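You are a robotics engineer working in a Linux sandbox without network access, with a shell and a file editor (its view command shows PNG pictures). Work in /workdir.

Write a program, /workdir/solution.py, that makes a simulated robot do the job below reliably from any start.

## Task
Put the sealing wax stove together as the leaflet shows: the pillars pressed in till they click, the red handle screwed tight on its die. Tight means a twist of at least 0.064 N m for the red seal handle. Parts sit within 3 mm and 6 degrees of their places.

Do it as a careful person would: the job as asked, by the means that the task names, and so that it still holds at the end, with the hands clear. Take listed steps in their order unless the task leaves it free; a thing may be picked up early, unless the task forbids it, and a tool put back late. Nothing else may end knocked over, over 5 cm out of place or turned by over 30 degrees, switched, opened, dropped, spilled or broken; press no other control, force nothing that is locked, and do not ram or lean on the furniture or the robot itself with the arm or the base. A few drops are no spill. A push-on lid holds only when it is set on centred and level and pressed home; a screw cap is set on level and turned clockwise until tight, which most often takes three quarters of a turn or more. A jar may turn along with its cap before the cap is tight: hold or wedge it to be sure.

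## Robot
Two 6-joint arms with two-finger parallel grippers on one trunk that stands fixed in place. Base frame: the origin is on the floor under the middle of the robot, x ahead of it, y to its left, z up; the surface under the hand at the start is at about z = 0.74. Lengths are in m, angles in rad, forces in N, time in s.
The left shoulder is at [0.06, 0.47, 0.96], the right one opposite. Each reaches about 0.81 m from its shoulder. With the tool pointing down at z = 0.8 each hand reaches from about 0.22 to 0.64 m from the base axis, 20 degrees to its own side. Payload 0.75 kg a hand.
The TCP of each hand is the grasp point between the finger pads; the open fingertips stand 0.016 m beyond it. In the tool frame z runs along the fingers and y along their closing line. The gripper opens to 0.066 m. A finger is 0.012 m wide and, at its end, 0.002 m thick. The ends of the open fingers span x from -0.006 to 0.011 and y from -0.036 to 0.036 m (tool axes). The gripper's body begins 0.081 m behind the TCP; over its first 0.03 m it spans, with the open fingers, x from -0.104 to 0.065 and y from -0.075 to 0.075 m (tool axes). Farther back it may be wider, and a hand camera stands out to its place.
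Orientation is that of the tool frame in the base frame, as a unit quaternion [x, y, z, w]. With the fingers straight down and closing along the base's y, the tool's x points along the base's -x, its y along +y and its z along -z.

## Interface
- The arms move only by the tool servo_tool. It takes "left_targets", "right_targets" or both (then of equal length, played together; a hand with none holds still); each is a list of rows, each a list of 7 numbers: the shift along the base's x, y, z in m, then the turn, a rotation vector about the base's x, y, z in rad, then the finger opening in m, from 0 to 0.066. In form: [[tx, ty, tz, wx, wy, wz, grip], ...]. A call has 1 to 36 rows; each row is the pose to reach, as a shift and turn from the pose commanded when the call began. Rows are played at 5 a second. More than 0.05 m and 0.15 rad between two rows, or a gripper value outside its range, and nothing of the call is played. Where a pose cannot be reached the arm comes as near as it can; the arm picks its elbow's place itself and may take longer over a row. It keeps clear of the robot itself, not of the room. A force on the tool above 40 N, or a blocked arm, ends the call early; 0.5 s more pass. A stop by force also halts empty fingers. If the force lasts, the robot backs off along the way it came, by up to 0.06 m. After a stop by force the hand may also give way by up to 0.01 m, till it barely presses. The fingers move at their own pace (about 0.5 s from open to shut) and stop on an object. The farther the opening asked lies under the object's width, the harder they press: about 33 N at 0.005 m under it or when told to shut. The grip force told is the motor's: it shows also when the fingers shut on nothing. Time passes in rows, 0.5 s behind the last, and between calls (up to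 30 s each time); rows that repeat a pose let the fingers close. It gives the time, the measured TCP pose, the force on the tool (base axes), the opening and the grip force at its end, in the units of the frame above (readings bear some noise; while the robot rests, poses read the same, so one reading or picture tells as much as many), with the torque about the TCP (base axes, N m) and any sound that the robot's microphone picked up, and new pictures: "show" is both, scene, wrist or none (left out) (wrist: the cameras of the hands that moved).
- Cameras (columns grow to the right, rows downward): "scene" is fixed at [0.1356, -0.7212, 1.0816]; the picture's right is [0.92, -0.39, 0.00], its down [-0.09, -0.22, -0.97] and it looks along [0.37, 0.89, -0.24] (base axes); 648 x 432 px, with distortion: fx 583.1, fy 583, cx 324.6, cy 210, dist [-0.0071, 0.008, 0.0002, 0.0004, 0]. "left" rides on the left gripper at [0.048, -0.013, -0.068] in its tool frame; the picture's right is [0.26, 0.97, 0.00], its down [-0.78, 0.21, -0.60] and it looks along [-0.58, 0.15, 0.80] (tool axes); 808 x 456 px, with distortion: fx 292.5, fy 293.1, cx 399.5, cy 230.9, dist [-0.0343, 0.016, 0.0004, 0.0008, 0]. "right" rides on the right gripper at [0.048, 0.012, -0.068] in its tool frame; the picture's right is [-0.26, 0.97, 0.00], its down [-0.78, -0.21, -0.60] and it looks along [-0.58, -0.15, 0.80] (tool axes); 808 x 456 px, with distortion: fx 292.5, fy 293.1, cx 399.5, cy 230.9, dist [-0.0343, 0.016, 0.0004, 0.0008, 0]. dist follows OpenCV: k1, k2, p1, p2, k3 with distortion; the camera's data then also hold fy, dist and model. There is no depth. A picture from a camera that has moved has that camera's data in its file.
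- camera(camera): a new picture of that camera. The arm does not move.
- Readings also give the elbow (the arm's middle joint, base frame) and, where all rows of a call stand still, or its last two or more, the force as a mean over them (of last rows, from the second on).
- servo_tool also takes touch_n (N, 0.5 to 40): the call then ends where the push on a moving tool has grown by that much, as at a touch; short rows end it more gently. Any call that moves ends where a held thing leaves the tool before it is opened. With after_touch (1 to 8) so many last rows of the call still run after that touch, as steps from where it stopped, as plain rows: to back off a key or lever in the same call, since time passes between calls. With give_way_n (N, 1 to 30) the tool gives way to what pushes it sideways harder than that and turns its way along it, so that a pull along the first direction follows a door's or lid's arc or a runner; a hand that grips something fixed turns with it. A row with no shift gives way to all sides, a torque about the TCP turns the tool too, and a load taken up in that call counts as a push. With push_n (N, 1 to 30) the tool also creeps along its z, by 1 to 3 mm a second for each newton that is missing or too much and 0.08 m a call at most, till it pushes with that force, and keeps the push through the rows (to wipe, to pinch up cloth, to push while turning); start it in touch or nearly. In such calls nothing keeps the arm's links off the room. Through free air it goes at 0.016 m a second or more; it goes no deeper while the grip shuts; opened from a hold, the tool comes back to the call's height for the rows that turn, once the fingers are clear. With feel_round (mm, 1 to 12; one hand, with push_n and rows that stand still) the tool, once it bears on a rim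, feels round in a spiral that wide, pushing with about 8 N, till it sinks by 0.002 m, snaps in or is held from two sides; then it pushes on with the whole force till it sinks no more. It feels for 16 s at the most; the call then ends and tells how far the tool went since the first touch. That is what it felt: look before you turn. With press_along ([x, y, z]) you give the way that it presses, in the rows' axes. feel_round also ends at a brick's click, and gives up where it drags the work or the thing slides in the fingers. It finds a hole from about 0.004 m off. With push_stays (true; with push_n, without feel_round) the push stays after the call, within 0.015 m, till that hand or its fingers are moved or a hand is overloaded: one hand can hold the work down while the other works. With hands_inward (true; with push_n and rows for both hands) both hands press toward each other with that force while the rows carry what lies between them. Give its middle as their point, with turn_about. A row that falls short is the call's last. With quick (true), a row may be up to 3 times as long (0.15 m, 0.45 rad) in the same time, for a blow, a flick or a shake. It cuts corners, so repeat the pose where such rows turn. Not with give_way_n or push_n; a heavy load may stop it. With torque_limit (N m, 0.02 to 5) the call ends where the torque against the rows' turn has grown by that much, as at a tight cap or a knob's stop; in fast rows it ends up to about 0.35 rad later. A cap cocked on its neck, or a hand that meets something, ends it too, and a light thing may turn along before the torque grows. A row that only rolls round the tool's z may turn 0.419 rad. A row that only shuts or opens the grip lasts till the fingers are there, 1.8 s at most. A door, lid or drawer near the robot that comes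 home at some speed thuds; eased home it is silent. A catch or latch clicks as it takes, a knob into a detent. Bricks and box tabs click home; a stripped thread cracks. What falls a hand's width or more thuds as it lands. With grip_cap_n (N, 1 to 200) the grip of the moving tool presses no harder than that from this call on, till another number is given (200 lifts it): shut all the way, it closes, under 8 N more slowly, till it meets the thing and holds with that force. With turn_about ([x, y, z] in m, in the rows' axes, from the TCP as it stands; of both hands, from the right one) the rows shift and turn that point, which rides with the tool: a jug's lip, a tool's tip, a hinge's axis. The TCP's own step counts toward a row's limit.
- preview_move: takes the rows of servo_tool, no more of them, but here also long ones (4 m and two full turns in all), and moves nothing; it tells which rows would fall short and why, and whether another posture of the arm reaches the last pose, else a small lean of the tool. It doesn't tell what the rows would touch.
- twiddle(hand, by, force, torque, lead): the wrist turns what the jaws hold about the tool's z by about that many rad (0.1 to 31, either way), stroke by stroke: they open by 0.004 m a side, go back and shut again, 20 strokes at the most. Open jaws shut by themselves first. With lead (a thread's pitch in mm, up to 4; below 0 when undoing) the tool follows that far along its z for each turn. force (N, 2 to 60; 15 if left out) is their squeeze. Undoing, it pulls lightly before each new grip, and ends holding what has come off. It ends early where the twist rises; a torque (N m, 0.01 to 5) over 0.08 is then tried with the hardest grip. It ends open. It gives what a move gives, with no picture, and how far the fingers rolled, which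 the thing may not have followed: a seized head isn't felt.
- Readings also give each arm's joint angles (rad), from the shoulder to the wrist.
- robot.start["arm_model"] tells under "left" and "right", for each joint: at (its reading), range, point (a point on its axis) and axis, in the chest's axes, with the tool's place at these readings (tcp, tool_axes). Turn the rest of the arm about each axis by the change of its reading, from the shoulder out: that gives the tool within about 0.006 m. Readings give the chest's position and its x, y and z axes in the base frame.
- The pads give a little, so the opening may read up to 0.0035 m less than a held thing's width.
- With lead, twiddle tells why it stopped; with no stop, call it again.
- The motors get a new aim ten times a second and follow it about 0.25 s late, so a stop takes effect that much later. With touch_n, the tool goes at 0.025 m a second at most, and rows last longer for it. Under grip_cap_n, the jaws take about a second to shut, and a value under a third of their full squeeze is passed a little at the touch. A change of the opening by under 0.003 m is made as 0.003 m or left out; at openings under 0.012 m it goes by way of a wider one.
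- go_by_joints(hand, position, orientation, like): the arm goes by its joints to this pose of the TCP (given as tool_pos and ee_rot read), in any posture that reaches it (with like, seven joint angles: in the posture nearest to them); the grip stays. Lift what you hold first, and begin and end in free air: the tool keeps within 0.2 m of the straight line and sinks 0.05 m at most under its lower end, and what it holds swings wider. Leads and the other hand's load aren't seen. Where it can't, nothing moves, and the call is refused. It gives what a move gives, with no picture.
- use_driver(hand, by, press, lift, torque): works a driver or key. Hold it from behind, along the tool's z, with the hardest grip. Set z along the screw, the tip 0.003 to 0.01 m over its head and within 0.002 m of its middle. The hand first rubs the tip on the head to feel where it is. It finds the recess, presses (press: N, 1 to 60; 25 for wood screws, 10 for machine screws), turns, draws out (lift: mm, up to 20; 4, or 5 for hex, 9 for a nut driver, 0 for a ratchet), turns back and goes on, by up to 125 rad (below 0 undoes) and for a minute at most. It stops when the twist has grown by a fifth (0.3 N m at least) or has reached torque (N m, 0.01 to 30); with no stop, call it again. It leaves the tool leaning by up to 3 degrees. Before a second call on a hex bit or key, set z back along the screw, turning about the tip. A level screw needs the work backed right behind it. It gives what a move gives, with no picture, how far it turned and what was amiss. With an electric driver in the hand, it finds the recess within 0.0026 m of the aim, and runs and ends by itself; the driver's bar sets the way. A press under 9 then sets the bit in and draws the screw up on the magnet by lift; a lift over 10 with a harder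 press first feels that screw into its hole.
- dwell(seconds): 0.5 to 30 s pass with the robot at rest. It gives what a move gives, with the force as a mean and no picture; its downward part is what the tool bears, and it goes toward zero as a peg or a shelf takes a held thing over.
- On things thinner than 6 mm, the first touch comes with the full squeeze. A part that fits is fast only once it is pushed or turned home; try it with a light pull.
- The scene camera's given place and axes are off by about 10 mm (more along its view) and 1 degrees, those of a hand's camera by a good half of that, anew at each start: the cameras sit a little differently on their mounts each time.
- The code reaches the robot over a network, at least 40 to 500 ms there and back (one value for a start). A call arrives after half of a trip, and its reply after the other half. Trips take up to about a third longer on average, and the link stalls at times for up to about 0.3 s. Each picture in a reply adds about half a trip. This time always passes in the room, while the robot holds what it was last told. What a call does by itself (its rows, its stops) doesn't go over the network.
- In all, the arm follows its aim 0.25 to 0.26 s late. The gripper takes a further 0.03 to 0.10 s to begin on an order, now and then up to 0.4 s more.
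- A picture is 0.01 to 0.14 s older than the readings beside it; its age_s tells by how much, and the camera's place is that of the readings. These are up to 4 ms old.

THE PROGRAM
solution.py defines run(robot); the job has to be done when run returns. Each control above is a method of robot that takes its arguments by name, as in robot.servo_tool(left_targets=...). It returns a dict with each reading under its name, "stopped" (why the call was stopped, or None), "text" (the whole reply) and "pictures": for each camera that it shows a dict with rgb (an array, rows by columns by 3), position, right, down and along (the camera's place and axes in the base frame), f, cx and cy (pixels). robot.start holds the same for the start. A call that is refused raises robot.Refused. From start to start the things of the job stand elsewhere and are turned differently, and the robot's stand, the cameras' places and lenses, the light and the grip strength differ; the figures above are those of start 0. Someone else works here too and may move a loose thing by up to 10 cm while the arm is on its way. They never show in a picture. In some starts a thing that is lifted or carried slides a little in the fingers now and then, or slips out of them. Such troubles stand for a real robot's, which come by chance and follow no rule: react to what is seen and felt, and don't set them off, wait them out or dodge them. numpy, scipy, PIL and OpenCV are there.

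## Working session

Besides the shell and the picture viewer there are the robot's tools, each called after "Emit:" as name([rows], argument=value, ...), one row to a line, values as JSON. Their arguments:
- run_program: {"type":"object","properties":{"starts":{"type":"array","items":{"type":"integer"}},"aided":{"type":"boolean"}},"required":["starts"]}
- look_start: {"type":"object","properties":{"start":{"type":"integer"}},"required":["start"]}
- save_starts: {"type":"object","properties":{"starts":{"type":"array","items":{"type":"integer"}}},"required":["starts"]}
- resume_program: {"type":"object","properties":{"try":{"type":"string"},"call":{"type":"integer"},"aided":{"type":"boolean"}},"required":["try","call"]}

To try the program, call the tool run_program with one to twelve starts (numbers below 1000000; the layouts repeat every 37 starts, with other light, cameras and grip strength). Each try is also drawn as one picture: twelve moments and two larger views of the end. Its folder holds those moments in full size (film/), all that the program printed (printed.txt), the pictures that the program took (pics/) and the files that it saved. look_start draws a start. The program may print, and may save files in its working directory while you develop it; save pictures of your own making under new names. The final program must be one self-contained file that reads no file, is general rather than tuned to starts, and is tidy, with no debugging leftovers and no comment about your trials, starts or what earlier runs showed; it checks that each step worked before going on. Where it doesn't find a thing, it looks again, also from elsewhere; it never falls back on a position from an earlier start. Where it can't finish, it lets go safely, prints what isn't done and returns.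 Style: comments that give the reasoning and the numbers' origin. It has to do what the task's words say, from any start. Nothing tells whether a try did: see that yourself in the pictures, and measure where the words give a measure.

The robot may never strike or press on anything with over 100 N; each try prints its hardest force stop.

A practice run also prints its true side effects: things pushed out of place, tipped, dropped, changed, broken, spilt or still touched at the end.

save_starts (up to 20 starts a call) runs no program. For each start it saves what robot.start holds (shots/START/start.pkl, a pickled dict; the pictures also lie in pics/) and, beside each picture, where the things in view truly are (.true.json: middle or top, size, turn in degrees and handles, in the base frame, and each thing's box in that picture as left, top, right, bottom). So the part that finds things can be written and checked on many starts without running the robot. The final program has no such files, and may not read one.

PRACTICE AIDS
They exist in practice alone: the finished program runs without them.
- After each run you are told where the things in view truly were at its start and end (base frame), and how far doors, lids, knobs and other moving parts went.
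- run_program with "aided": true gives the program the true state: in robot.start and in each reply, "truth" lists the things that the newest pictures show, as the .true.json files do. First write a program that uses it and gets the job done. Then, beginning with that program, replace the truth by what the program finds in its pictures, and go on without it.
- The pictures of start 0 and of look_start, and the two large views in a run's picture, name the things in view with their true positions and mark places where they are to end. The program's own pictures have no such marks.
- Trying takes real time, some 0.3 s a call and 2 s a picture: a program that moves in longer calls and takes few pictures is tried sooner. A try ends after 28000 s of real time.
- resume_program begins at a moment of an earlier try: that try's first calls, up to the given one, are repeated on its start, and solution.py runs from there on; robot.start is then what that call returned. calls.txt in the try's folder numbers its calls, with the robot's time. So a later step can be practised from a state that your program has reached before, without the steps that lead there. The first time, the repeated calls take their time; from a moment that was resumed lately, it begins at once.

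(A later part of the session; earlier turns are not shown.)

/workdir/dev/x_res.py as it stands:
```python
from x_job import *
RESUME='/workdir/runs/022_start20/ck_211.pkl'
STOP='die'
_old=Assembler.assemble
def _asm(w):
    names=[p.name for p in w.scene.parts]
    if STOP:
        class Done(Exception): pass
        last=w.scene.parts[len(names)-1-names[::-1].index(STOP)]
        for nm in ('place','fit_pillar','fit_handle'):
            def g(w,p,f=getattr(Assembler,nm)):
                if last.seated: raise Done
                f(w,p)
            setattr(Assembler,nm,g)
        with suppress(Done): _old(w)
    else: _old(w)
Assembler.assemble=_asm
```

```bash
cd /workdir/dev; cat m_work.py
```

```text
from m_scene import *
# ------------------------------------------------- taking and setting parts

TABLE_MIDDLE = np.array([0.52, 0.06, 0.747])  # the middle of what both arms reach, at the felt's height


class Trouble(Exception):
    """A step didn't go as it should; the text says what was seen or felt."""


def rubbing(T, pivot):
    """Tool poses that rub a part round on a rim, out to 2 mm and back, twisting it by 2 degrees to and fro."""
    return [nudged(T, np.r_[2 * MM * np.sin(a / 6) * turn_z(a) @ EX, 2 * DEG * np.sin(1.4 * a) * EZ], pivot)
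            for a in np.linspace(0, 6 * np.pi, 26)[1:]]


class Worker:
    """The two hands at work in the scene."""

    def __init__(self, robot):
        self.robot = robot
        self.hands = [Hand(robot, "left"), Hand(robot, "right")]
        self.scene, self.busy, self.view = None, None, None

    # ---- looking

    def look(self, hand):
        """A new picture, by which the hand, the base and a held part are placed anew."""
        scene, part = self.scene, hand.held
        if part:
            part.T = hand.T @ hand.hold
        view = hand.picture()
        hand.locate(view, scene.fixed, scene.things())
        if part:
            self.look_in_hand(hand, view)
        view.misses_base, self.view = not scene.follow_base(view), view
        return view

    def look_at(self, p, distance, aside=0.0):
        """Look at a point with whichever free hand gets there more easily, from about this far."""
        options = [(hand, T, cost + 10 * more + 0.3 * (hand is not self.busy))
                   for hand, more in product(self.hands, (0, 0.05, 0.1, 0.15)) if not hand.held
                   for T, cost in zip(*hand.viewpoints(p, distance + more, aside))]
        bodies = self.scene.obstacles()
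        best, _ = cheapest(np.array([cost for _, _, cost in options]),
                           lambda k: 0 if clearance(options[k][1], OPEN, bodies) > 0.02 else np.inf)
        if best is None:
            return None
        hand, T, _ = options[best[0]]
        self.travel(hand, T, OPEN)
        return self.look(hand)

    def find_board(self):
        """Each hand looks down on its own half of the table; together they place the board."""
        guess, sightings, views = pose(TABLE_MIDDLE), [], []
        for hand in self.hands[::-1]:
            side = np.sign(hand.chain.shoulder[1])
            for x, y, distance in ((-0.1, 0.2, 0.34), (-0.04, 0.14, 0.38), (-0.14, 0.14, 0.38), (-0.04, 0.26, 0.38)):
                poses, costs = hand.viewpoints(TABLE_MIDDLE + (x, side * y, 0), distance)
                hand.swing([hand.joints_for(poses[costs.argmin()], np.zeros(6))], grip=OPEN)
                if hand.calibrate():
                    view = hand.picture()
                    camera = camera_over_board(view, guess)
                    if camera is not None:
                        sightings.append((hand, camera))
                        views.append(view)
                        break
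            else:
                raise Trouble("the %s hand's camera doesn't find the project board" % hand.name)
        self.scene = scene = Scene(place_board(sightings, guess))
        for (hand, camera), view in zip(sightings, views):
            hand.error.allow_turn(scene.work[:3, 3], 1 * DEG)
            hand.locate(view, scene.fixed, scene.things(), scene.work @ camera)
            scene.follow_base(view)
        scene.find_leaflet(views)
        return views

    def search(self, views, wanted, near=None):
        """Find the wanted parts: in these views, then by looking where they most likely are."""
        scene, views = self.scene, list(views)
        x, y = (np.arange(a - SEARCH_MARGIN, b + SEARCH_MARGIN, 25) for a, b in FELT)
        cells = apply(scene.work, np.stack(np.meshgrid(x, y, [0]), -1).reshape(-1, 3) * MM)
        cells = cells[scene.on_table(cells)]
        gaps = np.linalg.norm(cells[:, None] - cells, axis=2)
        away = scene.off_felt(cells).clip(0) * MM if near is None else np.linalg.norm(cells - near, axis=1)
        chance, hints, tried = np.exp(-away / 0.05), [], []
        for look in range(18):
            for view in filter(None, views):
                hints += scene.scan(view)
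                # A cell counts as searched where it shows with its neighbours, so that a part there shows whole.
                shown = view.shows(view.project(cells)) & (np.linalg.norm(cells - view.eye, axis=1) < 0.5)
                for body in scene.things():
                    shown &= ~body.blocks(view.eye, cells + 0.02 * EZ)
                chance[shown] *= 0.4
                chance[~((gaps < 0.04) @ ~shown)] *= 0.1
            if all(part.known for part in wanted):
                return
            taken = [part.middle for part in scene.parts if part.known and not part.seated]
            hints = [hint for hint in hints if not hint.part.known and all(norm(hint.place - p) > 0.03 for p in taken)]
            fresh = [hint for hint in hints if all(norm(hint.place - p) > 0.03 for p in tried)]
            if fresh and look % 3 < 2:
                tried.append(max(fresh, key=SCORE).place)
                views = [self.look_at(tried[-1], 0.18)]
            else:
                spot = ((gaps < 0.07) @ chance).argmax()
                views = [self.look_at(cells[spot], 0.26, (0, 0.5, 0, -0.5)[look % 4])]
                chance[gaps[spot] < 0.07] *= 0.5
        # With nothing better anywhere, a near miss is worth the close look that comes before any grasp.
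        for hint in sorted(hints, key=attrgetter("margin"), reverse=True):
            if hint.margin > -0.35 and not hint.part.known:
                hint.part.T, hint.part.known = hint.T, True
        for part in wanted:
            if not part.known:
                raise Trouble("the %s is not to be found" % part.name)

    def look_in_hand(self, hand, view):
        """Parts slide along the pads and swivel about the closing line; the spoon also rolls about its stem."""
        part, turn, pinch = hand.held, np.kron(np.eye(2), hand.T[:3, :3]), apply(hand.T, PINCH)
        stem = np.r_[0, 0, 0, part.T[:3, 0]] * (part is self.scene.spoon)
        stages = [(tries, turn @ spread((slide, 0.7, slide), (1.5, swivel, 2 + slide / 2)) @ turn.T
                   + (swivel * DEG) ** 2 * np.outer(stem, stem), chance)
                  for tries, slide, swivel, chance in ((0, 2, 4, 0), (1500, 5, 12, 0.05), (5000, 8, 30, 0.1))]
        pads = [apply(hand.T, on_finger([(2.6, 0, z) for z in (14, 8, 2, -4)], side, hand.opening)) for side in (-1, 1)]
        part.T = hand.T @ hand.hold
        view.held_share = track(part, view, self.scene.things(part), stages, pinch,
                                lambda: all(part.distance(pad).min() < 7 * MM for pad in pads))
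        hand.hold = inv(hand.T) @ part.T

    def sight(self, hand, part):
        """Look at a part that isn't held.  If it isn't about where it was thought, it counts as lost."""
        view, before = self.look(hand), part.T
        stages = (0, spread(3, 5), 0), (1500, spread((8, 8, 3), (10, 10, 15)), 0.05), (10000, part.sway(7 * MM), 0.2)
        view.part_share = track(part, view, self.scene.things(part), stages)
        part.known = view.part_share > FOUND
        if part.kind.round:
            # Its turn about its axis can't be seen, so that is kept as it was.
            part.T = pose(part.T[:3, 3], turn_onto(before[:3, 2], part.T[:3, 2]) @ before[:3, :3])
        return part.known

    def find_base(self):
        """The base isn't where it was: look for it from farther off."""
        for distance, aside in ((0.25, 0), (0.35, 0), (0.3, 0.5), (0.3, -0.5)):
            view = self.look_at(self.scene.base.middle, distance, aside)
            if view and self.scene.follow_base(view, far=True):
                return
        raise Trouble("the base is not to be found")

    # ---- going about

    def park_pose(self, hand):
        side = np.sign(hand.chain.shoulder[1])
        return pose(hand.chain.shoulder + (0.2, -0.12 * side, 0.03), leaning(-0.55 * side, 0.1))

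    def way_is_free(self, hand, stops):
        """Whether hand and load keep 25 mm from all things, or less only near the two ends."""
        X = hand_skin(hand.opening)[::3]
        if hand.held:
            X = np.vstack([X, apply(hand.hold, hand.held.kind.points[::3])])
        bodies = self.scene.obstacles(hand.held)
        path = np.vstack([np.linspace(a, b, 2 + int(np.abs(b - a).max() / 0.05)) for a, b in zip(stops, stops[1:])])
        clouds = [apply(nudged(hand.chain.forward(q), hand.error.at(q)), X) for q in path]
        ends = [(cloud, room(cloud, bodies).min()) for cloud in (clouds[0], clouds[-1])]
        for cloud in clouds:
            need = min(0.7 * gap - 1 * MM + 0.2 * norm(cloud[0] - end[0]) for end, gap in ends)
            if room(cloud, bodies).min() < min(need, 0.025):
                return False
        return True

    def travel(self, hand, T, grip=None):
        """Take a hand to a pose; the other first gets out of the way."""
        if hand is not self.busy:
            other = self.hands[hand is self.hands[0]]
            self.swing(other, self.park_pose(other))
            self.busy = hand
        self.swing(hand, T, grip)

    def swing(self, hand, T, grip=None):
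        """Swing to a pose, rising at the shoulder no more than it takes to pass over things."""
        goal, up = hand.joints_for(T, np.zeros(6)), -np.eye(6)[1]
        park = hand.joints_for(self.park_pose(hand), np.zeros(6))
        rises = [(0, 0), (0.07, 0), (0, 0.07), (0.07, 0.07), (0.15, 0), (0, 0.15), (0.15, 0.15), (0.25, 0.25)]
        for detour, (first, last) in product(([], [park]), rises):
            stops = [hand.q + first * up] * (first > 0) + detour + [goal + last * up] * (last > 0) + [goal]
            if self.way_is_free(hand, [hand.q] + stops):
                break
        hand.swing(stops, grip=grip)
        self.check(hand)

    def check(self, hand):
        """Raise Trouble if the held part is gone or the last move was cut short."""
        part = hand.held
        if part and hand.opening < 0.5 * hand.held_width:
            part.T, part.known, hand.held = hand.T @ hand.hold, False, None
            raise Trouble("the %s slipped out of the fingers" % part.name)
        if hand.reply["stopped"]:
            raise Trouble("the %s arm was stopped: %s" % (hand.name, hand.reply["stopped"]))

    def move(self, hand, *waypoints, **options):
        hand.move(*waypoints, **options)
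        self.check(hand)

    # ---- taking

    def transfer(self, part, start, goal):
        bodies = self.scene.obstacles(part)
        plans = [Transfer(hand, part.kind, start, goal, bodies, self.scene.floor) for hand in self.hands]
        return min(plans, key=lambda plan: plan.cost)

    def quick_costs(self, part, T):
        """By hand and grasp, how awkward it is to hold the part at T."""
        return np.array([grasp_costs(hand, part.kind, T, self.scene.floor)[1].min(0) for hand in self.hands])

    def places_aside(self, part):
        """Poses in which the part could lie on free felt, with quick costs of holding it there and of going on."""
        # What has fallen on its side may have to be laid so once more before it can be stood up.
        fallen = part.name in ("die", "tea light") and part.T[2, 2] < 0.7
        poses = [T @ pose(R=turn_z(a)) @ rest for T in self.scene.free_spots(part)
                 for a in np.arange(12) * 30 * DEG for rest in part.kind.rests[:1 + fallen]]
        bodies = self.scene.things(part)
        poses = np.array([T for T in poses if room(apply(T, part.kind.points), bodies).min() > 0.015])
        there = np.array([self.quick_costs(part, T) for T in poses]) + part.kind.dislike
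        return poses, there, (there + self.quick_costs(part, self.seat_goal(part))).min((1, 2))

    def plan(self, part):
        """Take the part straight to its seat if an arm can; else first lay it down anew."""
        seat = self.seat_goal(part)
        direct = self.transfer(part, part.T, seat)
        if direct.cost < 4:
            return direct, True
        poses, there, onward = self.places_aside(part)
        least = (there + self.quick_costs(part, part.T)).min((1, 2)) + onward
        best, cost = cheapest(least, lambda k: self.transfer(part, part.T, poses[k]).cost
                              + self.transfer(part, poses[k], seat).cost - least[k], 12)
        if cost + 1 < direct.cost:
            return self.transfer(part, part.T, poses[best]), False
        return direct, True

    def pick(self, part, plan):
        """Close in on a part, looking at each stage; False if the plan doesn't hold for what is then seen."""
        hand, grasp, part.T = plan.hand, plan.grasp, part.T @ plan.turn
        self.travel(hand, backed(part.T @ grasp, 0.07), plan.gape)
        # By stage: how far the part may turn out to lie off, and how near the hand must be to close.
        for stage, (slack, near) in enumerate(np.array([(15, 0), (8, 0), (8, 1.5), (8, 2), (8, 4)]) * MM):
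            before = part.T @ grasp
            if not self.sight(hand, part):
                part.not_at.append(part.middle)
                break
            T = part.T @ grasp
            if norm(change(before, T) * (1, 1, 1, .04, .04, .04)) > slack:
                break
            if (pose_costs(hand, T[None], self.scene.floor - 3 * MM)[0] > plan.cost + 1.5
                    or clearance(T, plan.gape, self.scene.obstacles(part)) < BRUSH - 1 * MM):
                hand.bad_poses.append(T)
                break
            # The pads are 10 mm wide, and closing evens out an error along their own line.
            if norm((inv(T) @ hand.T)[:3, 3] * (1, 0.5, 1)) < near:
                self.close_on(hand, part, plan)
                return True
            self.move(hand, backed(T, 0.022 * (stage == 0)), step=0.012 if stage else 0.025, free=stage < 2)
        else:
            hand.bad_poses.append(T)
        if stage:
            self.move(hand, backed(hand.T, 0.04), step=0.02)
        return False

    def close_on(self, hand, part, plan):
        hand.squeeze(0, part.kind.force)
        part.handled, part.seated = True, False
        # The pads give, so the opening reads up to 3.5 mm under the width.
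        if not -4.5 * MM < hand.opening - plan.width < 3 * MM:
            found = hand.opening
            if found < 2 * MM:
                part.known = False
                part.not_at.append(part.middle)
            self.let_go(hand, plan.gape)
            raise Trouble("the fingers shut to %.1f mm on the %s" % (found / MM, part.name))
        # Closing centres the part between the pads and squares it to them.
        hold, pinch = inv(hand.T) @ part.T, apply(plan.grasp, PINCH)
        square = rotvec(turn_onto(hold[:3, :3] @ plan.grasp[:3, 1], EY))
        hand.hold = nudged(hold, np.r_[-apply(hold, pinch)[1] * EY, square], apply(hold, pinch))
        hand.held, hand.held_width, hand.planned_cost, part.not_at = part, plan.width, plan.cost, []

    def fetch(self, part):
        """Get the part into a hand in a way that lets it be seated, laying it down anew where needed."""
        for attempt in range(8):
            if not part.known:
                self.search([self.view], [part], part.middle if self.scene.on_table(part.middle) else None)
            plan, direct = self.plan(part)
            if plan.cost == np.inf:
                # No hand gets at it, but it may not lie as it seemed.
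                self.look_at(part.middle, 0.16, 0.3 * (attempt % 3 - 1))
                if not self.sight(self.busy, part):
                    part.not_at.append(part.middle)
            elif self.pick(part, plan):
                self.lift(plan.hand)
                self.look(plan.hand)
                if direct:
                    return plan.hand
                self.lay_aside(plan.hand)
        raise Trouble("the %s can't be got hold of" % part.name)

    def lift(self, hand):
        T = hand.T
        self.move(hand, shifted(T, 0.012 * EZ), shifted(T, 0.04 * EZ), step=0.014, settle=False)

    def let_go(self, hand, opening, back=0.04):
        if hand.held:
            hand.held.T, hand.held = hand.T @ hand.hold, None
        hand.squeeze(opening)
        if back:
            hand.move(backed(hand.T, back), step=0.02, settle=False)

    # ---- setting

    def choose_turn(self, hand, goal):
        """Which of its like turns suits the part at this goal, as it now sits in the hand."""
        poses, bodies = goal @ hand.held.kind.turns @ inv(hand.hold), self.scene.obstacles(hand.held)
        best, cost = cheapest(pose_costs(hand, poses, self.scene.floor),
                              lambda k: crowding(poses[k], hand.held_width + 0.008, bodies), 12)
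        if cost > hand.planned_cost + 2:
            raise Trouble("the %s can't be set as it sits in the fingers" % hand.held.name)
        return hand.held.kind.turns[best]

    def seat_goal(self, part):
        return self.scene.base.T @ shifted(part.seat, part.kind.drop * EZ)

    def lay_aside(self, hand):
        """Lay the held part on the felt, if possible so that it can be taken from there to its seat."""
        part, kind, floor = hand.held, hand.held.kind, self.scene.floor
        poses, _, onward = self.places_aside(part)
        tools, bodies = poses[:, None] @ kind.turns @ inv(hand.hold), self.scene.obstacles(part)

        def extra(k, turn):
            cost = crowding(tools[k, turn], hand.held_width + 0.012, bodies)
            return cost if cost == np.inf else cost + self.transfer(part, poses[k], self.seat_goal(part)).cost - onward[k]

        best, _ = cheapest(pose_costs(hand, tools, floor) + onward[:, None], extra, 40)
        self.set_down(hand, self.low_over_felt(hand) if best is None else tools[best])
        self.sight(hand, part)

    def low_over_felt(self, hand):
        """A tool pose with the held part, however it sits in the fingers, just above a free spot."""
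        X = np.vstack([apply(hand.hold, hand.held.kind.points), hand_skin(hand.opening)])
        tools = np.array([pose(spot[:3, 3] - (X @ R[2]).min() * EZ + 1 * MM * EZ, R)
                          for spot in self.scene.free_spots(hand.held)
                          for R in leaning(hand.heading(spot[:3, 3]), np.arange(0, 50, 10) * DEG)])
        return tools[pose_costs(hand, tools, self.scene.floor).argmin()]

    def set_down(self, hand, T):
        goal = T @ hand.hold
        self.travel(hand, shifted(T, 0.02 * EZ))
        self.look(hand)
        self.move(hand, goal @ inv(hand.hold), step=0.005, free=False)
        self.let_go(hand, hand.held_width + 0.012)

    def come_over(self, hand, part):
        """Bring the held part square over its seat, 25 mm above its fit; gives the seat in the turn that suits."""
        kind, base = part.kind, self.scene.base
        for _ in range(4):
            seat = part.seat @ self.choose_turn(hand, self.seat_goal(part))
            above = shifted(seat, (kind.entry + 25 * MM) * EZ)
            self.travel(hand, base.T @ above @ inv(hand.hold))
            if self.look(hand).misses_base:
                self.find_base()
            elif norm((base.T @ above - part.T)[:3, 3]) < 0.01 and kind.turn_between(base.T @ above, part.T) < 5 * DEG:
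                return seat
        raise Trouble("the %s can't be brought over its place" % part.name)

    def lower_in(self, hand, part):
        """Bring the held part over its seat and feel it in.

        The arm lands a millimetre or so off, about the play of these fits.  A
        part that lands on the rim tells by how much, and the next try aims off by that.
        In case the pictures mislead, the later tries spiral out to 3 mm.  The square
        die has no chamfer and hides its pocket, so from the second try on it is rubbed in.
        """
        kind, scene, aim, lag, seat = part.kind, self.scene, np.zeros(3), np.zeros(3), None

        def over(height):
            return scene.base.T @ shifted(seat, aim + (kind.entry + height * MM) * EZ) @ inv(hand.hold)

        for k in range(-1, 11):
            if seat is None:
                seat = self.come_over(hand, part)
                self.move(hand, over(5), step=0.01)
                self.look(hand)
            if scene.miss(part)[1] < 6 * DEG:
                if clearance(over(-4.5), hand.opening, scene.obstacles(part)) < BRUSH:
                    raise Trouble("the %s has slid too far in the fingers" % part.name)
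                rub = rubbing(over(-4.5), part.middle) if part is scene.die and k >= 0 else []
                self.move(hand, over(3), over(-4.5), *rub, step=0.003, free=False)
                self.look(hand)
            off, turn = scene.miss(part)
            if turn >= 6 * DEG:
                # Setting it straight down here would drag it over the stove.
                self.move(hand, shifted(hand.T, 0.025 * EZ), step=0.01, settle=False)
                seat = None
            elif off[2] < kind.entry - 2 * MM and norm(off[:2]) < 3.5 * MM:
                if off[2] > kind.drop + 1.5 * MM:
                    self.move(hand, over((kind.drop - kind.entry) / MM), step=0.003, free=False)
                return
            else:
                # Steps of the golden angle cover a disc evenly.
                lag += 0.7 * (off - aim - lag) * (1, 1, 0)
                aim = np.clip(np.sqrt(max(k, 0)) * MM * turn_z(2.4 * k) @ EX - lag, -5 * MM, 5 * MM)
        raise Trouble("the %s didn't go into its place" % part.name)
```

```bash
cd /workdir/dev; cat m_plan.py; cat x_job.py x_drop.py res.sh
```

```text
from m_find import *
# -------------------------------------------------------- ways to hold a part

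PINCH = np.array([2.6, 0, 12]) * MM  # where the pads bear: 4 mm behind the fingertips
BRUSH = -2.5 * MM  # the least clearance that is put up with


def pinches(place, width, leans, bearings=(0,), sides=(0,), depths=(0,), spare=9, dislike=0.0):
    """Tool poses in a part's frame, with the width, the opening to go round it, and how little each is liked.

    The fingers pinch at a place (mm), close across a bearing, and lean from the
    part's axis, the camera on the low side at a positive lean.  `sides` tilts
    the closing line, for a lying round grip; `depths` sends the fingers deeper.
    """
    poses, costs = [], []
    for bearing, lean, side, depth in product(bearings, leans, sides, depths):
        R = turn_about(0, side * DEG) @ leaning(bearing * DEG, lean * DEG)
        poses.append(pose(np.multiply(place, MM) - R @ (PINCH - depth * MM * EZ), R))
        costs.append(dislike + abs(depth - depths[0]) / 3)
    ones = np.ones(len(poses))
    return np.array(poses), ones * width * MM, ones * min((width + 2 * spare) * MM, OPEN), np.array(costs)


class Kind:
    """What goes for all parts of one kind; lengths are given in mm.

    entry: how far above its seat it meets its fit; drop: how far above it is let go;
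    turns, length: how often it looks the same about its axis, and end for end;
    rests: how it may lie or lean, as its pitch and roll in degrees, the usual way first;
    key, colour: the point by which it is spotted, and the colour there;
    askew: from how many degrees off its seat it is set anew.
    """

    def __init__(self, name, entry, drop, turns, grasps, rests, key, colour, force=200, length=None, askew=8):
        self.name, self.force, self.solids, self.askew = name, force, shape_of(name), askew * DEG
        self.entry, self.drop, self.key, self.colour = entry * MM, drop * MM, np.multiply(key, MM), colour
        self.turns, self.round = pose(R=turn_z(np.arange(turns) * 2 * np.pi / turns)), turns > 4
        if length:
            self.turns = np.vstack([self.turns, pose(length * MM * EZ, turn_y(np.pi)) @ self.turns])
        self.grasps, self.widths, self.gapes, self.dislike = (np.concatenate(a) for a in zip(*grasps))
        self.points = Body(name, self.solids).outline()
        self.rests = []
        for pitch, roll in rests:
            R = turn_y(pitch * DEG) @ turn_about(0, roll * DEG)
            X = self.points @ R.T
            self.rests.append(pose(-X.min(0) - np.ptp(X, axis=0) * (0.5, 0.5, 0), R))

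    def turn_between(self, A, B):
        """The angle between two poses of such a part, not counting a round one's turn about its axis."""
        return angle(A[:3, 2], B[:3, 2]) if self.round else norm(rotvec(A @ inv(B)))


def kinds():
    """Each kind has its usual pinches, and less liked ones that need less room, for awkward places."""
    steep, any_lean, coarse = range(-40, 60, 5), range(-70, 125, 5), range(-70, 125, 10)
    tea_light = [pinches((0, 0, 13), 38, any_lean), pinches((0, 0, 15), 38, coarse, depths=(-1,), spare=5, dislike=2),
                 pinches((0, 0, 10), 20, [0], sides=(-90, 90), depths=(-7,), dislike=3)]
    pillar = [pinches((0, 0, 27), 11.8, any_lean, depths=(0, -2)), pinches((0, 0, 40), 11.8, coarse, depths=(-2,), spare=4, dislike=2)]
    hob = [pinches((0, 0, 2.5), 56, steep, depths=(0, -2)), pinches((0, 0, 5), 56, steep, depths=(-2,), dislike=2)]
    spoon = [pinches((x, 0, 16.1), 11.9, steep, (0, 180), range(-35, 36, 5), (2.5, 0, -2), dislike=dislike)
             for x, dislike in ((52, 0), (90, 1.5))]
    die = [pinches((0, 0, 13), 23.6, any_lean), pinches((0, 0, 14), 23.6, any_lean, depths=(-1,), spare=5, dislike=1.5),
           pinches((0, 0, 24.5), 7.9, range(10, 50, 5), range(0, 90, 15), dislike=3),
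           pinches((0, 0, 13.5), 27, range(-45, 45, 10), sides=(-90, 90), dislike=3)]
    # At a lean of -30 the camera looks along the handle, and the bulb hides the foot that has to meet the stud.
    end_on, across = range(-40, -15, 5), [*range(-120, -55, 10), *range(60, 125, 10)]
    handle = [pinches((0, 0, 52), 27, [lean for lean in any_lean if lean not in end_on], depths=(2, 0)),
              pinches((0, 0, 52), 27, end_on, depths=(2, 0), dislike=2.5),
              pinches((0, 0, 52), 27, across, (0, 2.5, 5, 7.5, 10, 12.5), depths=(-1, -3.5), spare=4, dislike=1.5)]
    table = [
        # The cup is thin aluminium: 10 N holds its 15 g and leaves no dent.
        Kind("tea light", 10, 5.5, 24, tea_light, [(0, 0), (90, 0), (35, 0)], (0, 0, 20), "odd", force=10, askew=10),
        Kind("pillar", 8, 2, 24, pillar, [(90, 0), (65, 0), (35, 0), (0, 0)], (0, 0, 30), "odd", length=60,
             askew=10),
        Kind("hob", 8, 1, 4, hob, [(0, 0), (20, 0)], (20, 0, 5), "odd", length=5),
        Kind("spoon", 10, 2.5, 1, spoon, [(6.5, 0), (3, 50), (3, -50), (18, 0), (35, 0)], (0, 0, 11), "red", askew=4.5),
        Kind("die", 10, 5.5, 4, die, [(0, 0), (90, 0), (35, 0)], (0, 0, 12), "odd", askew=10),
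        Kind("handle", 9, 6, 24, handle, [(83.8, 0), (60, 0), (0, 0)], (0, 0, 50), "red")]
    return {kind.name: kind for kind in table}


class Part(Body):
    """A part of the kit.  `seat` is its place in the base's frame."""

    def __init__(self, kind, seat, T=None):
        super().__init__(kind.name, kind.solids, T)
        self.kind, self.seat = kind, seat
        self.known, self.handled, self.seated = T is not None, False, False
        self.not_at = []  # where it was thought to be, but a close look didn't find it

    def sway(self, reach):
        """A covariance for its pose under which each shift or turn moves its points by about this far."""
        X = apply(self.T, self.kind.points) - self.middle
        inertia = (np.eye(3) * (X ** 2).sum() - X.T @ X) / len(X)
        return reach ** 2 * block_diag(np.eye(3), np.linalg.inv(inertia))


def room(X, bodies):
    """How far each point is from the nearest of these bodies, up to 5 cm."""
    gap = np.full(len(X), 0.05)
    for body in bodies:
        local = apply(inv(body.T), X)
        for s in body.bulk:
            near = ((local - s.centre) ** 2).sum(1) < (s.span + 0.05) ** 2
            if near.any():
                gap[near] = np.minimum(gap[near], s.distance(local[near]))
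    return gap


def clearance(T, opening, bodies):
    """The hand's room to spare beyond its errors: 1 mm at the tips, 8 mm at its body."""
    X = hand_skin(opening)
    return (room(apply(T, X), bodies) - np.interp(X[:, 2], (-70 * MM, 16 * MM), (8 * MM, 1 * MM))).min()


def crowding(T, opening, bodies):
    """A cost for a tight approach along the fingers to this pose; infinite if it collides.

    Where nothing else will do, a fingertip may brush something: the soft arm gives way.
    """
    spare = clearance(T, opening, bodies)
    if spare > BRUSH:
        spare = min(spare, clearance(backed(T, 0.02), opening, bodies), clearance(backed(T, 0.05), opening, bodies))
    return 2 * max(0.0, 1 - spare / (4 * MM)) ** 2 + 3 * (spare < 0) if spare > BRUSH else np.inf


def pose_costs(hand, T, floor):
    """Quick costs of many tool poses; infinite if the hand's body is on the floor or the deck.

    Besides the arm's strain, a level closing line counts, and a lean of about
    15 degrees with the camera on the low side, where it sees a part's foot.
    """
    x, z = (T[..., k, :3] @ HAND_CORNERS.T + T[..., k, 3:] for k in (0, 2))
    on_deck = (x < (DECK[0][1] + 8) * MM) & (z < (DECK[2][1] + 8) * MM)
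    fine = (z.min(-1) > floor + 8 * MM) & ~on_deck.any(-1) & (np.abs(T[..., 2, 1]) < 0.65)
    T, costs = T[fine], np.full(fine.shape, np.inf)
    lean, side = np.arctan2(-T[:, 2, 0], -T[:, 2, 2]) / DEG, np.arcsin(T[:, 2, 1]) / DEG
    cost = hand.strain(T) + ((lean - 15) / 50) ** 2 + (np.clip(lean - 50, 0, None) / 15) ** 2 + (side / 20) ** 2
    # The way in has to be within reach too, and a pose near one that went wrong is liked less.
    cost += np.minimum(hand.strain(T @ pose(-0.05 * EZ)), 6) / 3
    for bad in hand.bad_poses:
        cost += np.abs((T - bad) * (1, 1, 1, 10)).max((1, 2)) < 0.25
    costs[fine] = cost
    return costs


def cheapest(costs, extra, tries=150):
    """The index for which costs + extra(index) is least; extra is slow and never negative."""
    best, least = None, np.inf
    for k in np.argsort(costs, axis=None)[:tries]:
        index = np.unravel_index(k, costs.shape)
        if costs[index] + 0.2 >= least:
            break
        total = costs[index] + extra(*index)
        if total < least:
            best, least = index, total
    return best, least


def grasp_costs(hand, kind, T, floor):
    """The tool poses that hold a part at T, by its turn and by grasp, and their quick costs."""
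    tools = T @ kind.turns[:, None] @ kind.grasps
    return tools, pose_costs(hand, tools, floor)


class Transfer:
    """The best way for one hand to take a part from one pose to another.

    The part, taken as turned by `turn` (which leaves it the same), is held by `grasp`.
    """

    def __init__(self, hand, kind, start, goal, bodies, floor):
        self.hand, self.goal = hand, goal
        (picks, pick_costs), (places, place_costs) = (grasp_costs(hand, kind, T, floor) for T in (start, goal))
        least = pick_costs.min(0) + place_costs.min(0)

        def pick(g):
            return cheapest(pick_costs[:, g], lambda k: crowding(picks[k, g], kind.gapes[g], bodies), 8)

        def place(g):
            return cheapest(place_costs[:, g], lambda k: crowding(places[k, g], kind.widths[g] + 0.010, bodies), 8)

        def extra(g):
            cost = pick(g)[1]
            return cost + place(g)[1] - least[g] if cost < np.inf else cost

        best, self.cost = cheapest(least + kind.dislike, extra)
        if best is not None:
            self.grasp, self.width, self.gape = kind.grasps[best], kind.widths[best], kind.gapes[best]
            self.turn = kind.turns[pick(*best)[0]]
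from m_job import *
import pickle, time, sys, types, os, traceback, builtins
U6=np.repeat([MM,DEG],3)
np.set_printoptions(precision=1,suppress=True,linewidth=190)
RESUME=None
class Log:
    def __init__(s, robot):
        s.r=robot; s.rec=[]; s.Refused=robot.Refused; s.start=robot.start; s.base=0; s.f=open('log.txt','w',buffering=1)
        s.rec.append(('start',{},s.pack(robot.start),{})); s.truth={}; s.things=[]; s.t=0; s.note(robot.start)
    def say(s,*a): builtins.print(s.n,*a,file=s.f)
    def note(s,o):
        s.last=o; s.t=o.get('time',s.t)
        if o.get('truth'):
            s.things=o['truth']
            for t in o['truth']: s.truth[t['name']]=t
    def pack(s,o):
        o=dict(o)
        if 'pictures' in o: o['pictures']={c:{k:v for k,v in p.items() if k!='rgb'} for c,p in o['pictures'].items()}
        for c in ('left','right','scene'): o.pop(c,None)
        return o
    def tag(s,**k): s.rec[-1][3].update(k)
    @property
    def n(s): return len(s.rec)-1+s.base
    def __getattr__(s,n):
        if n.startswith('__'): raise AttributeError(n)
        f=getattr(s.r,n)
        def g(**k):
            try: o=f(**k)
            except s.Refused as e: s.say('   !! refused',n,str(e)[:200]); raise
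            s.rec.append((n,k,s.pack(o),{})); s.note(o)
            if o.get('heard') or o.get('stopped') or 'out of reach' in o.get('text',''): s.say('   !!',o.get('heard'),o.get('stopped'),'OUT OF REACH'*('out of reach' in o.get('text','')))
            return o
        return g
    def save(s): pickle.dump((s.base,s.rec),open('log.pkl','wb'))
def register():
    m=types.ModuleType('sol'); m.__dict__.update(globals()); sys.modules['sol']=m; mod=Body.__module__
    for v in list(globals().values()):
        if isinstance(v,type) and v.__module__==mod: v.__module__='sol'
def checkpoint(w):
    r=w.robot; v=w.view; w.robot=w.view=None
    for h in w.hands: h.robot=None; h.reply=r.pack(h.reply)
    pickle.dump((w,r.n),open('ck_%03d.pkl'%r.n,'wb')); w.robot=r; w.view=v
    for h in w.hands: h.robot=r
def W_(w,p): return apply(inv(w.scene.work),p)/MM
def spy(r):
    say=r.say; S={}
    def wrap_(cls,name):
        def deco(f):
            old=getattr(cls,name); setattr(cls,name,lambda *a,**k:f(old,*a,**k))
        return deco
    def fs(f): return '%d/%.2f'%(f.count,f.share)
    def TW(p): return (np.array(p)-np.array(r.truth['wax project board']['centre'])*[1,1,0]-[.05,-.02,.747])/MM
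    def near(w,part):
        c=[t for t in r.things if part.name.split()[0] in t['name']]
        if not c: return ''
        t=min(c,key=lambda t:norm(TW(t['centre'])-W_(w,part.middle))); return 'true %s t%s y%s'%(TW(t['centre']).round(),t['tilt'],t['yaw'])
    def parts(w): return [(p.name,p.T,p.known) for p in w.scene.parts]
    @wrap_(Worker,'look')
    def _(old,w,h):
        T=h.T; hold=h.hold; v=old(w,h); S['w']=w
        r.tag(cam=v.T,tool=h.T,hand=h.name,mount=h.mount,opening=h.opening,base=w.scene.base.T,work=w.scene.work,parts=parts(w))
        say('look',fs(v.fit),'inn',change(T,h.T)/U6,'base',fs(v.base_fit),(change(w.scene.work,w.scene.base.T)/U6)[[0,1,2,5]])
        if h.held: m=w.scene.miss(h.held); say('   held','%.2f'%v.held_share,'slid',change(hold,h.hold,PINCH)/U6,'miss',m[0]/MM,'%.1f'%(m[1]/DEG),near(w,h.held))
        return v
    @wrap_(Worker,'sight')
    def _(old,w,h,p):
        T=p.T; ok=old(w,h,p); r.tag(parts=parts(w)); m=w.scene.miss(p)
        say('   sight',p.name,ok,'%.2f'%w.view.part_share,'moved',change(T,p.T,p.middle)/U6,'at',W_(w,apply(p.T,(p.kind.points.min(0)+p.kind.points.max(0))/2)).round(),'t%.0f'%(angle(p.T[:3,2],EZ)/DEG),*(('miss',m[0]/MM,'%.1f'%(m[1]/DEG)) if norm(m[0])<.02 else ()),near(w,p)); return ok
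    def rep(h,tag,q):
        want=nudged(h.chain.forward(q),h.error.at(q))
        say(tag,h.name[0],'t%.0f'%r.t,'off',change(want,h.T)/U6,'F',h.reply[h.name+'_contact_force'],'g%.1f'%(h.opening/MM),'q',h.q)
    @wrap_(Hand,'follow')
    def _(old,h,path,*a,**k): st=old(h,path,*a,**k); rep(h,'move',path[-1]); return st
    @wrap_(Hand,'squeeze')
    def _(old,h,*a,**k): q=h.q; old(h,*a,**k); rep(h,'grip',q)
    @wrap_(Scene,'scan')
    def _(old,sc,v):
        t=time.time(); h=old(sc,v); say('scan %.1fs'%(time.time()-t),'; '.join('%s %.2f %s d%.2f %s'%(x.part.name,x.quality,'OK' if x.margin>0 else '',norm(x.place-v.eye),(apply(inv(sc.work),x.place)/MM).round()) for x in h)); return h
    @wrap_(Worker,'plan')
    def _(old,w,p):
        pl,d=old(w,p)
        if pl.cost==np.inf: say('PLAN',p.name,'!! none'); return pl,d
        P=p.T@pl.turn@pl.grasp; say('PLAN',p.name,pl.hand.name,'%.1f'%pl.cost,'direct' if d else 'aside','lean %.0f side %.0f spare %.0f'%(angle(pl.grasp[:3,2],-EZ)/DEG,np.arcsin(P[2,1])/DEG,(pl.gape-pl.width)/MM/2)); return pl,d
    @wrap_(Assembler,'plan_strokes')
    def _(old,w): h,T,a=old(w); say('STROKES',h.name,'%.0f lean %.0f'%(a/DEG,angle(T[:3,2],-EZ)/DEG)); return h,T,a
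    def roll(o,h): return h.read[:3,2]@o[h.name+'_torque']/h.T[2,2]
    @wrap_(Assembler,'stroke')
    def _(old,w,h,a): old(w,h,a); say('TWIST %.2f'%roll(h.reply,h),near(w,w.scene.handle))
    @wrap_(Assembler,'bears_twist')
    def _(old,w,h):
        n=len(r.rec); ok=old(w,h); say('WRENCH',ok,' '.join('%.2f'%roll(x[2],h) for x in r.rec[n:] if x[0]=='servo_tool')); return ok
    @wrap_(Worker,'way_is_free')
    def _(old,w,h,stops):
        ok=old(w,h,stops); S['n']=0 if ok else S.get('n',0)+1
        if S['n']>=16: say('   !! NO FREE WAY'); S['n']=0
        return ok
    for name in ('place','fit_pillar','fit_handle'):
        @wrap_(Assembler,name)
        def _(old,w,p):
            checkpoint(w); say('--- STEP',p.name,'t',r.t)
            try: old(w,p)
            except Trouble as e: say('TROUBLE',e); raise
    for name in ('recover','inspect','finish'):
        @wrap_(Assembler,name)
        def _(old,w,*a,name=name):
            say('---',name)
            try: old(w,*a)
            except Trouble as e: say('TROUBLE in',name,e); raise
final_run=run
def run(robot):
    register(); r=Log(robot); spy(r); t0=time.time()
    try:
        if RESUME:
            w,r.base=pickle.load(open(RESUME,'rb')); w.robot=r; K=kinds()
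            for h in w.hands: h.robot=r
            for p in w.scene.parts: p.kind=K[p.name]
            w.assemble(); w.finish(); print([p.name for p in w.scene.parts if not p.seated])
        else: final_run(r)
    except Exception: traceback.print_exc(file=sys.stdout)
    finally: r.save(); r.say('END real %.0f'%(time.time()-t0))
from x_job import *
DROPS={'tea light':.8,'pillar':.3,'hob':.6,'spoon':.8,'die':.6,'handle':.6}
_swing=Hand.swing; _send=Hand.send; _D={}
def _sw(h,stops,**k):
    rng=_D.setdefault('rng',np.random.default_rng(int(abs(h.robot.start['right_tool_pos'][0])*1e4)+int(h.robot.start['pictures']['left']['f']*10)))
    p=h.held
    if p and id(p) not in _D:
        _D[id(p)]=1
        if rng.random()<DROPS[p.name]: _D['now']=rng.random()
    return _swing(h,stops,**k)
def _se(h,commands,*a,**k):
    f=_D.pop('now',None)
    if f is None: return _send(h,commands,*a,**k)
    n=min(max(3,int(2+f*(len(commands)-3))),20); r=h.robot; w=min(h.held_width+.012,OPEN); real=r.r
    class Open:
        Refused=real.Refused
        def servo_tool(s,**kw):
            for row in kw[h.name+'_targets'][-3:]: row[6]=w
            return real.servo_tool(**kw)
    r.r=Open()
    try: _send(h,commands[:n],*a,**k)
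    finally: r.r=real
    h.squeeze(0,h.held.kind.force); r.say('DROP !!',h.held.name,'%.2f'%f,'z %.0f'%((h.T[2,3]-.747)/MM))
    return 'slipped'
Hand.swing=_sw; Hand.send=_se
#!/bin/bash
# build the harness so that it goes on from a checkpoint; stop after the named part
cat > x_res.py <<EOT
from x_job import *
RESUME='/workdir/runs/$1/ck_$2.pkl'
STOP='$3'
_old=Assembler.assemble
def _asm(w):
    names=[p.name for p in w.scene.parts]
    if STOP:
        class Done(Exception): pass
        last=w.scene.parts[len(names)-1-names[::-1].index(STOP)]
        for nm in ('place','fit_pillar','fit_handle'):
            def g(w,p,f=getattr(Assembler,nm)):
                if last.seated: raise Done
                f(w,p)
            setattr(Assembler,nm,g)
        with suppress(Done): _old(w)
    else: _old(w)
Assembler.assemble=_asm
EOT
python build.py x_res >/dev/null
```

```bash
cd /workdir/runs; for s in 36 2; do echo == $s; grep -nE "STEP|TROUBLE|DROP|scan|sight|PLAN|recover|!!" 025_start$s/log.txt | awk -F: '{$1="";print}' | cut -c1-190 | awk '/DROP !! pillar/{f=1} f' | head -42; done
```

```text
== 36
 86 DROP !! pillar 0.47 z 84
 86 TROUBLE the pillar slipped out of the fingers
 86 --- recover
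 90 --- STEP pillar t 118.5
 90 scan 12.1s pillar 0.99  d0.22 [ 26. -61.  44.]; pillar 0.82  d0.24 [ 15. -86.  25.]
 92 scan 3.3s pillar 0.81  d0.17 [-40. -59.  27.]
 94 scan 2.6s 
 96 scan 2.4s pillar 1.61 OK d0.26 [-10. 146.   6.]
 96 PLAN pillar left 4.9 direct lean 45 side 1 spare 9
 98    sight pillar True 0.78 moved [ 1.9 -0.9 -1.2 -1.1 -1.4 -0.7] at [ -8. 145.   5.] t90 true [-10. 146.   6.] t90 y53.0
 100    sight pillar True 0.77 moved [-1.7  1.   1.1  0.3  0.4  0.1] at [-10. 146.   6.] t90 true [-10. 146.   6.] t90 y53.0
 102    sight pillar True 0.77 moved [-0.6  0.3 -0.1 -0.  -0.1  0. ] at [-11. 146.   6.] t90 true [-10. 146.   6.] t90 y53.0
 115    sight pillar True 0.69 moved [-0.6 -0.1 -0.5 -1.   1.1 -0. ] at [21. 71. 43.] t1 miss [-1.7 -1.3 -0.2] 1.9 true [21. 71. 40.] t180 y135.0
 123    !! None stopped in row 1 (left hand)  the force on the tool passed its limit at 48 N (the readings are from after the stop); the commanded pose is now the measured one 
 126    sight pillar True 0.70 moved [-0.4 -0.3  0.1 -0.5  1.1 -0. ] at [21. 71. 43.] t0 miss [-0.8 -0.1  0.6] 1.0 true [21. 71. 40.] t180 y135.0
 131    sight pillar True 0.72 moved [-0.3 -0.1  0.3 -0.7  1.2 -0. ] at [21. 71. 44.] t1 miss [0.1 0.  3.1] 0.6 true [21. 71. 40.] t180 y135.0
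 136    sight pillar True 0.71 moved [ 0.4  0.3  0.9 -0.4  0.3 -0. ] at [21. 71. 43.] t1 miss [ 0.1 -0.   2.5] 0.6 true [21. 71. 40.] t180 y135.0
 141 TROUBLE a pillar didn't click
 141 --- recover
 146 --- STEP pillar t 219.6
 149    sight pillar True 0.66 moved [-0.2 -0.1 -1.1 -0.2 -0.3 -0. ] at [21. 72. 41.] t0 miss [-0.2 -0.   0.5] 0.3 true [21. 71. 40.] t180 y135.0
 167    sight pillar True 0.69 moved [ 0.3 -0.5 -0.3 -0.1 -0.1  0. ] at [21. 71. 40.] t0 miss [ 0.6 -0.5  0. ] 0.2 true [21. 71. 40.] t180 y135.0
 185    sight pillar True 0.67 moved [-0.1  0.1  0.2 -0.2 -0.1  0. ] at [21. 72. 41.] t0 miss [ 0.  -0.3  0.4] 0.2 true [21. 71. 40.] t180 y135.0
 203    sight pillar True 0.65 moved [ 0.1  0.1  0.2 -0.1 -0.3  0. ] at [21. 72. 41.] t0 miss [ 0.3 -0.3  0.5] 0.4 true [21. 71. 40.] t180 y135.0
 221 TROUBLE a pillar didn't click
 221 --- recover
 225 --- STEP pillar t 291.2
 228    sight pillar True 0.63 moved [ 0.3 -0.9 -0.2 -0.4 -0.4  0. ] at [21. 72. 41.] t0 miss [ 0.3 -0.5  0.4] 0.4 true [21. 71. 40.] t180 y135.0
 242    !! None stopped in row 1 (left hand)  the force on the tool passed its limit at 40 N (the readings are from after the stop); the commanded pose is now the measured one 
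 245    sight pillar True 0.69 moved [-0.1  0.1 -0.   0.2  0.2  0. ] at [21. 72. 41.] t0 miss [0.2 0.1 0. ] 0.1 true [21. 72. 40.] t180 y135.0
 250    sight pillar True 0.62 moved [ 0.3  0.2  0.1 -0.2 -0.3 -0. ] at [21. 72. 41.] t0 miss [ 0.4 -0.1  0.2] 0.3 true [21. 72. 40.] t180 y135.0
 255    sight pillar True 0.68 moved [ 0.3 -0.2 -0.1  0.  -0.1 -0. ] at [21. 72. 41.] t0 miss [0.3 0.  0.1] 0.1 true [21. 72. 40.] t180 y135.0
 260 TROUBLE a pillar didn't click
 260 --- recover
 265 --- STEP pillar t 336.3
 268    sight pillar True 0.65 moved [-0.  -0.2  0.1 -0.  -0.6 -0. ] at [21. 72. 41.] t0 miss [0.3 0.1 0.5] 0.5 true [21. 72. 40.] t180 y135.0
 286    sight pillar True 0.68 moved [ 0.1 -0.2 -0.   0.2 -0.1 -0. ] at [21. 72. 41.] t0 miss [ 0.4 -0.3  0.3] 0.2 true [21. 71. 40.] t180 y134.0
 304    sight pillar True 0.70 moved [ 0.6 -0.6 -0.2  0.  -0.1 -0. ] at [21. 72. 41.] t0 miss [ 0.4 -0.3  0.3] 0.2 true [21. 71. 40.] t180 y134.0
 322    sight pillar True 0.61 moved [-0.   0.1  0.4  0.  -0.2  0. ] at [21. 72. 41.] t0 miss [ 0.2 -0.2  0.3] 0.1 true [21. 71. 40.] t180 y135.0
 340 TROUBLE a pillar didn't click
 340 --- recover
 344 --- STEP pillar t 410.3
== 2
 64 DROP !! pillar 0.39 z 104
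 64 TROUBLE the pillar slipped out of the fingers
 64 --- recover
 68 --- STEP pillar t 115.0
 68 scan 14.4s pillar 1.13  d0.24 [ 33. -69.  32.]; pillar 0.89  d0.19 [ 5. 21. 44.]
 70 scan 6.4s pillar 0.86  d0.15 [-39. -60.  27.]
 72 scan 11.3s pillar 0.94  d0.24 [ 32. -69.  35.]; pillar 0.94  d0.24 [  7. -78.  33.]
 74 scan 4.1s pillar 1.48  d0.24 [ -6. 204.  40.]
 76 scan 3.6s pillar 1.74 OK d0.18 [ -1. 206.  41.]
 76 PLAN pillar left 0.0 direct lean 20 side -0 spare 9
 78    sight pillar True 0.88 moved [ 0.1  0.1  0.1 -0.1 -0.3  0. ] at [ -1. 206.  41.] t0 true [ -1. 206.  41.] t0 y90.0
 80    sight pillar True 0.90 moved [-0.1 -0.1  0.1  0.   0.1 -0. ] at [ -1. 206.  41.] t0 true [ -1. 206.  41.] t0 y90.0
 82    sight pillar True 0.93 moved [-0.1  0.2  0.1 -0.1 -0.   0. ] at [ -1. 206.  41.] t0 true [ -1. 206.  41.] t0 y90.0
 94    sight pillar True 0.77 moved [-0.2  0.3  0.2  0.  -0.2 -0. ] at [20. 29. 42.] t0 miss [-0.5  0.6  1.6] 0.1 true [21. 29. 41.] t0 y74.0
 99    !! snap None 
 102 --- STEP pillar t 189.3
 102 PLAN pillar left 0.1 direct lean 15 side 0 spare 9
 104    sight pillar True 0.85 moved [ 0.   0.1  0.3 -0.2  0.  -0. ] at [-80. 210.  33.] t0 true [-80. 210.  33.] t0 y90.0
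 106    sight pillar True 0.87 moved [-0.   0.1  0.1  0.  -0.   0. ] at [-80. 210.  33.] t0 true [-80. 210.  33.] t0 y90.0
 108    sight pillar True 0.91 moved [-0.2 -0.   0.   0.  -0.2  0. ] at [-80. 210.  33.] t0 true [-80. 210.  33.] t0 y90.0
 122    sight pillar True 0.69 moved [-0.7  0.3  0.6 -0.1 -0.2  0. ] at [20. 72. 43.] t0 miss [-0.3  0.3  2.1] 0.1 true [20. 71. 41.] t0 y74.0
 126    !! snap None 
 129 --- STEP pillar t 224.5
 129 PLAN pillar left 0.1 direct lean 15 side 0 spare 9
 131    sight pillar True 0.85 moved [ 0.3 -0.1 -0.1 -0.2 -0.1 -0. ] at [-10. 270.  33.] t0 true [-10. 270.  33.] t0 y90.0
 133    sight pillar True 0.87 moved [-0.  -0.1  0.   0.1  0.2 -0. ] at [-10. 270.  33.] t0 true [-10. 270.  33.] t0 y90.0
 135    sight pillar True 0.90 moved [-0.1  0.2  0.3 -0.1 -0.2  0. ] at [-10. 270.  33.] t0 true [-10. 270.  33.] t0 y90.0
 152    sight pillar True 0.62 moved [ 0.7 -0.3  0.9 -0.3 -0.5  0. ] at [-21.  29.  42.] t0 miss [ 0.2 -0.2  1.9] 0.5 true [-21.  29.  41.] t0 y105.0
 158    !! snap None 
 161 --- STEP pillar t 268.0
 161 PLAN pillar left 0.0 direct lean 10 side 0 spare 9
 163    sight pillar True 0.81 moved [-0.1  0.1  0.1 -0.1  0.1 -0. ] at [-80. 270.  33.] t0 true [-80. 270.  33.] t0 y90.0
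 165    sight pillar True 0.81 moved [-0.  -0.   0.1  0.  -0.  -0. ] at [-80. 270.  33.] t0 true [-80. 270.  33.] t0 y90.0
 167    sight pillar True 0.87 moved [-0.1  0.1  0.2  0.  -0.2  0. ] at [-80. 270.  33.] t0 true [-80. 270.  33.] t0 y90.0
 172 DROP !! pillar 0.60 z 81
 172 TROUBLE the pillar slipped out of the fingers
 172 --- recover
 177    sight pillar False 0.12 moved [-0.  0.  0.  0.  0.  0.] at [-22.  72.  40.] t0 miss [ 0.  -0.1 -0.1] 0.0 true [20. 71. 40.] t0 y74.0
 180    sight pillar False 0.20 moved [-0. -0. -0.  0.  0.  0.] at [-22.  72.  40.] t0 miss [ 0.  0. -0.] 0.0 true [20. 71. 40.] t0 y74.0
 180 --- STEP pillar t 291.5
 180 scan 10.8s pillar 0.97  d0.30 [173. 191.  -0.]; pillar 0.88  d0.23 [-10. -68.  34.]; pillar 0.86  d0.24 [ 37. -60.  26.]
 182 scan 3.6s 
```

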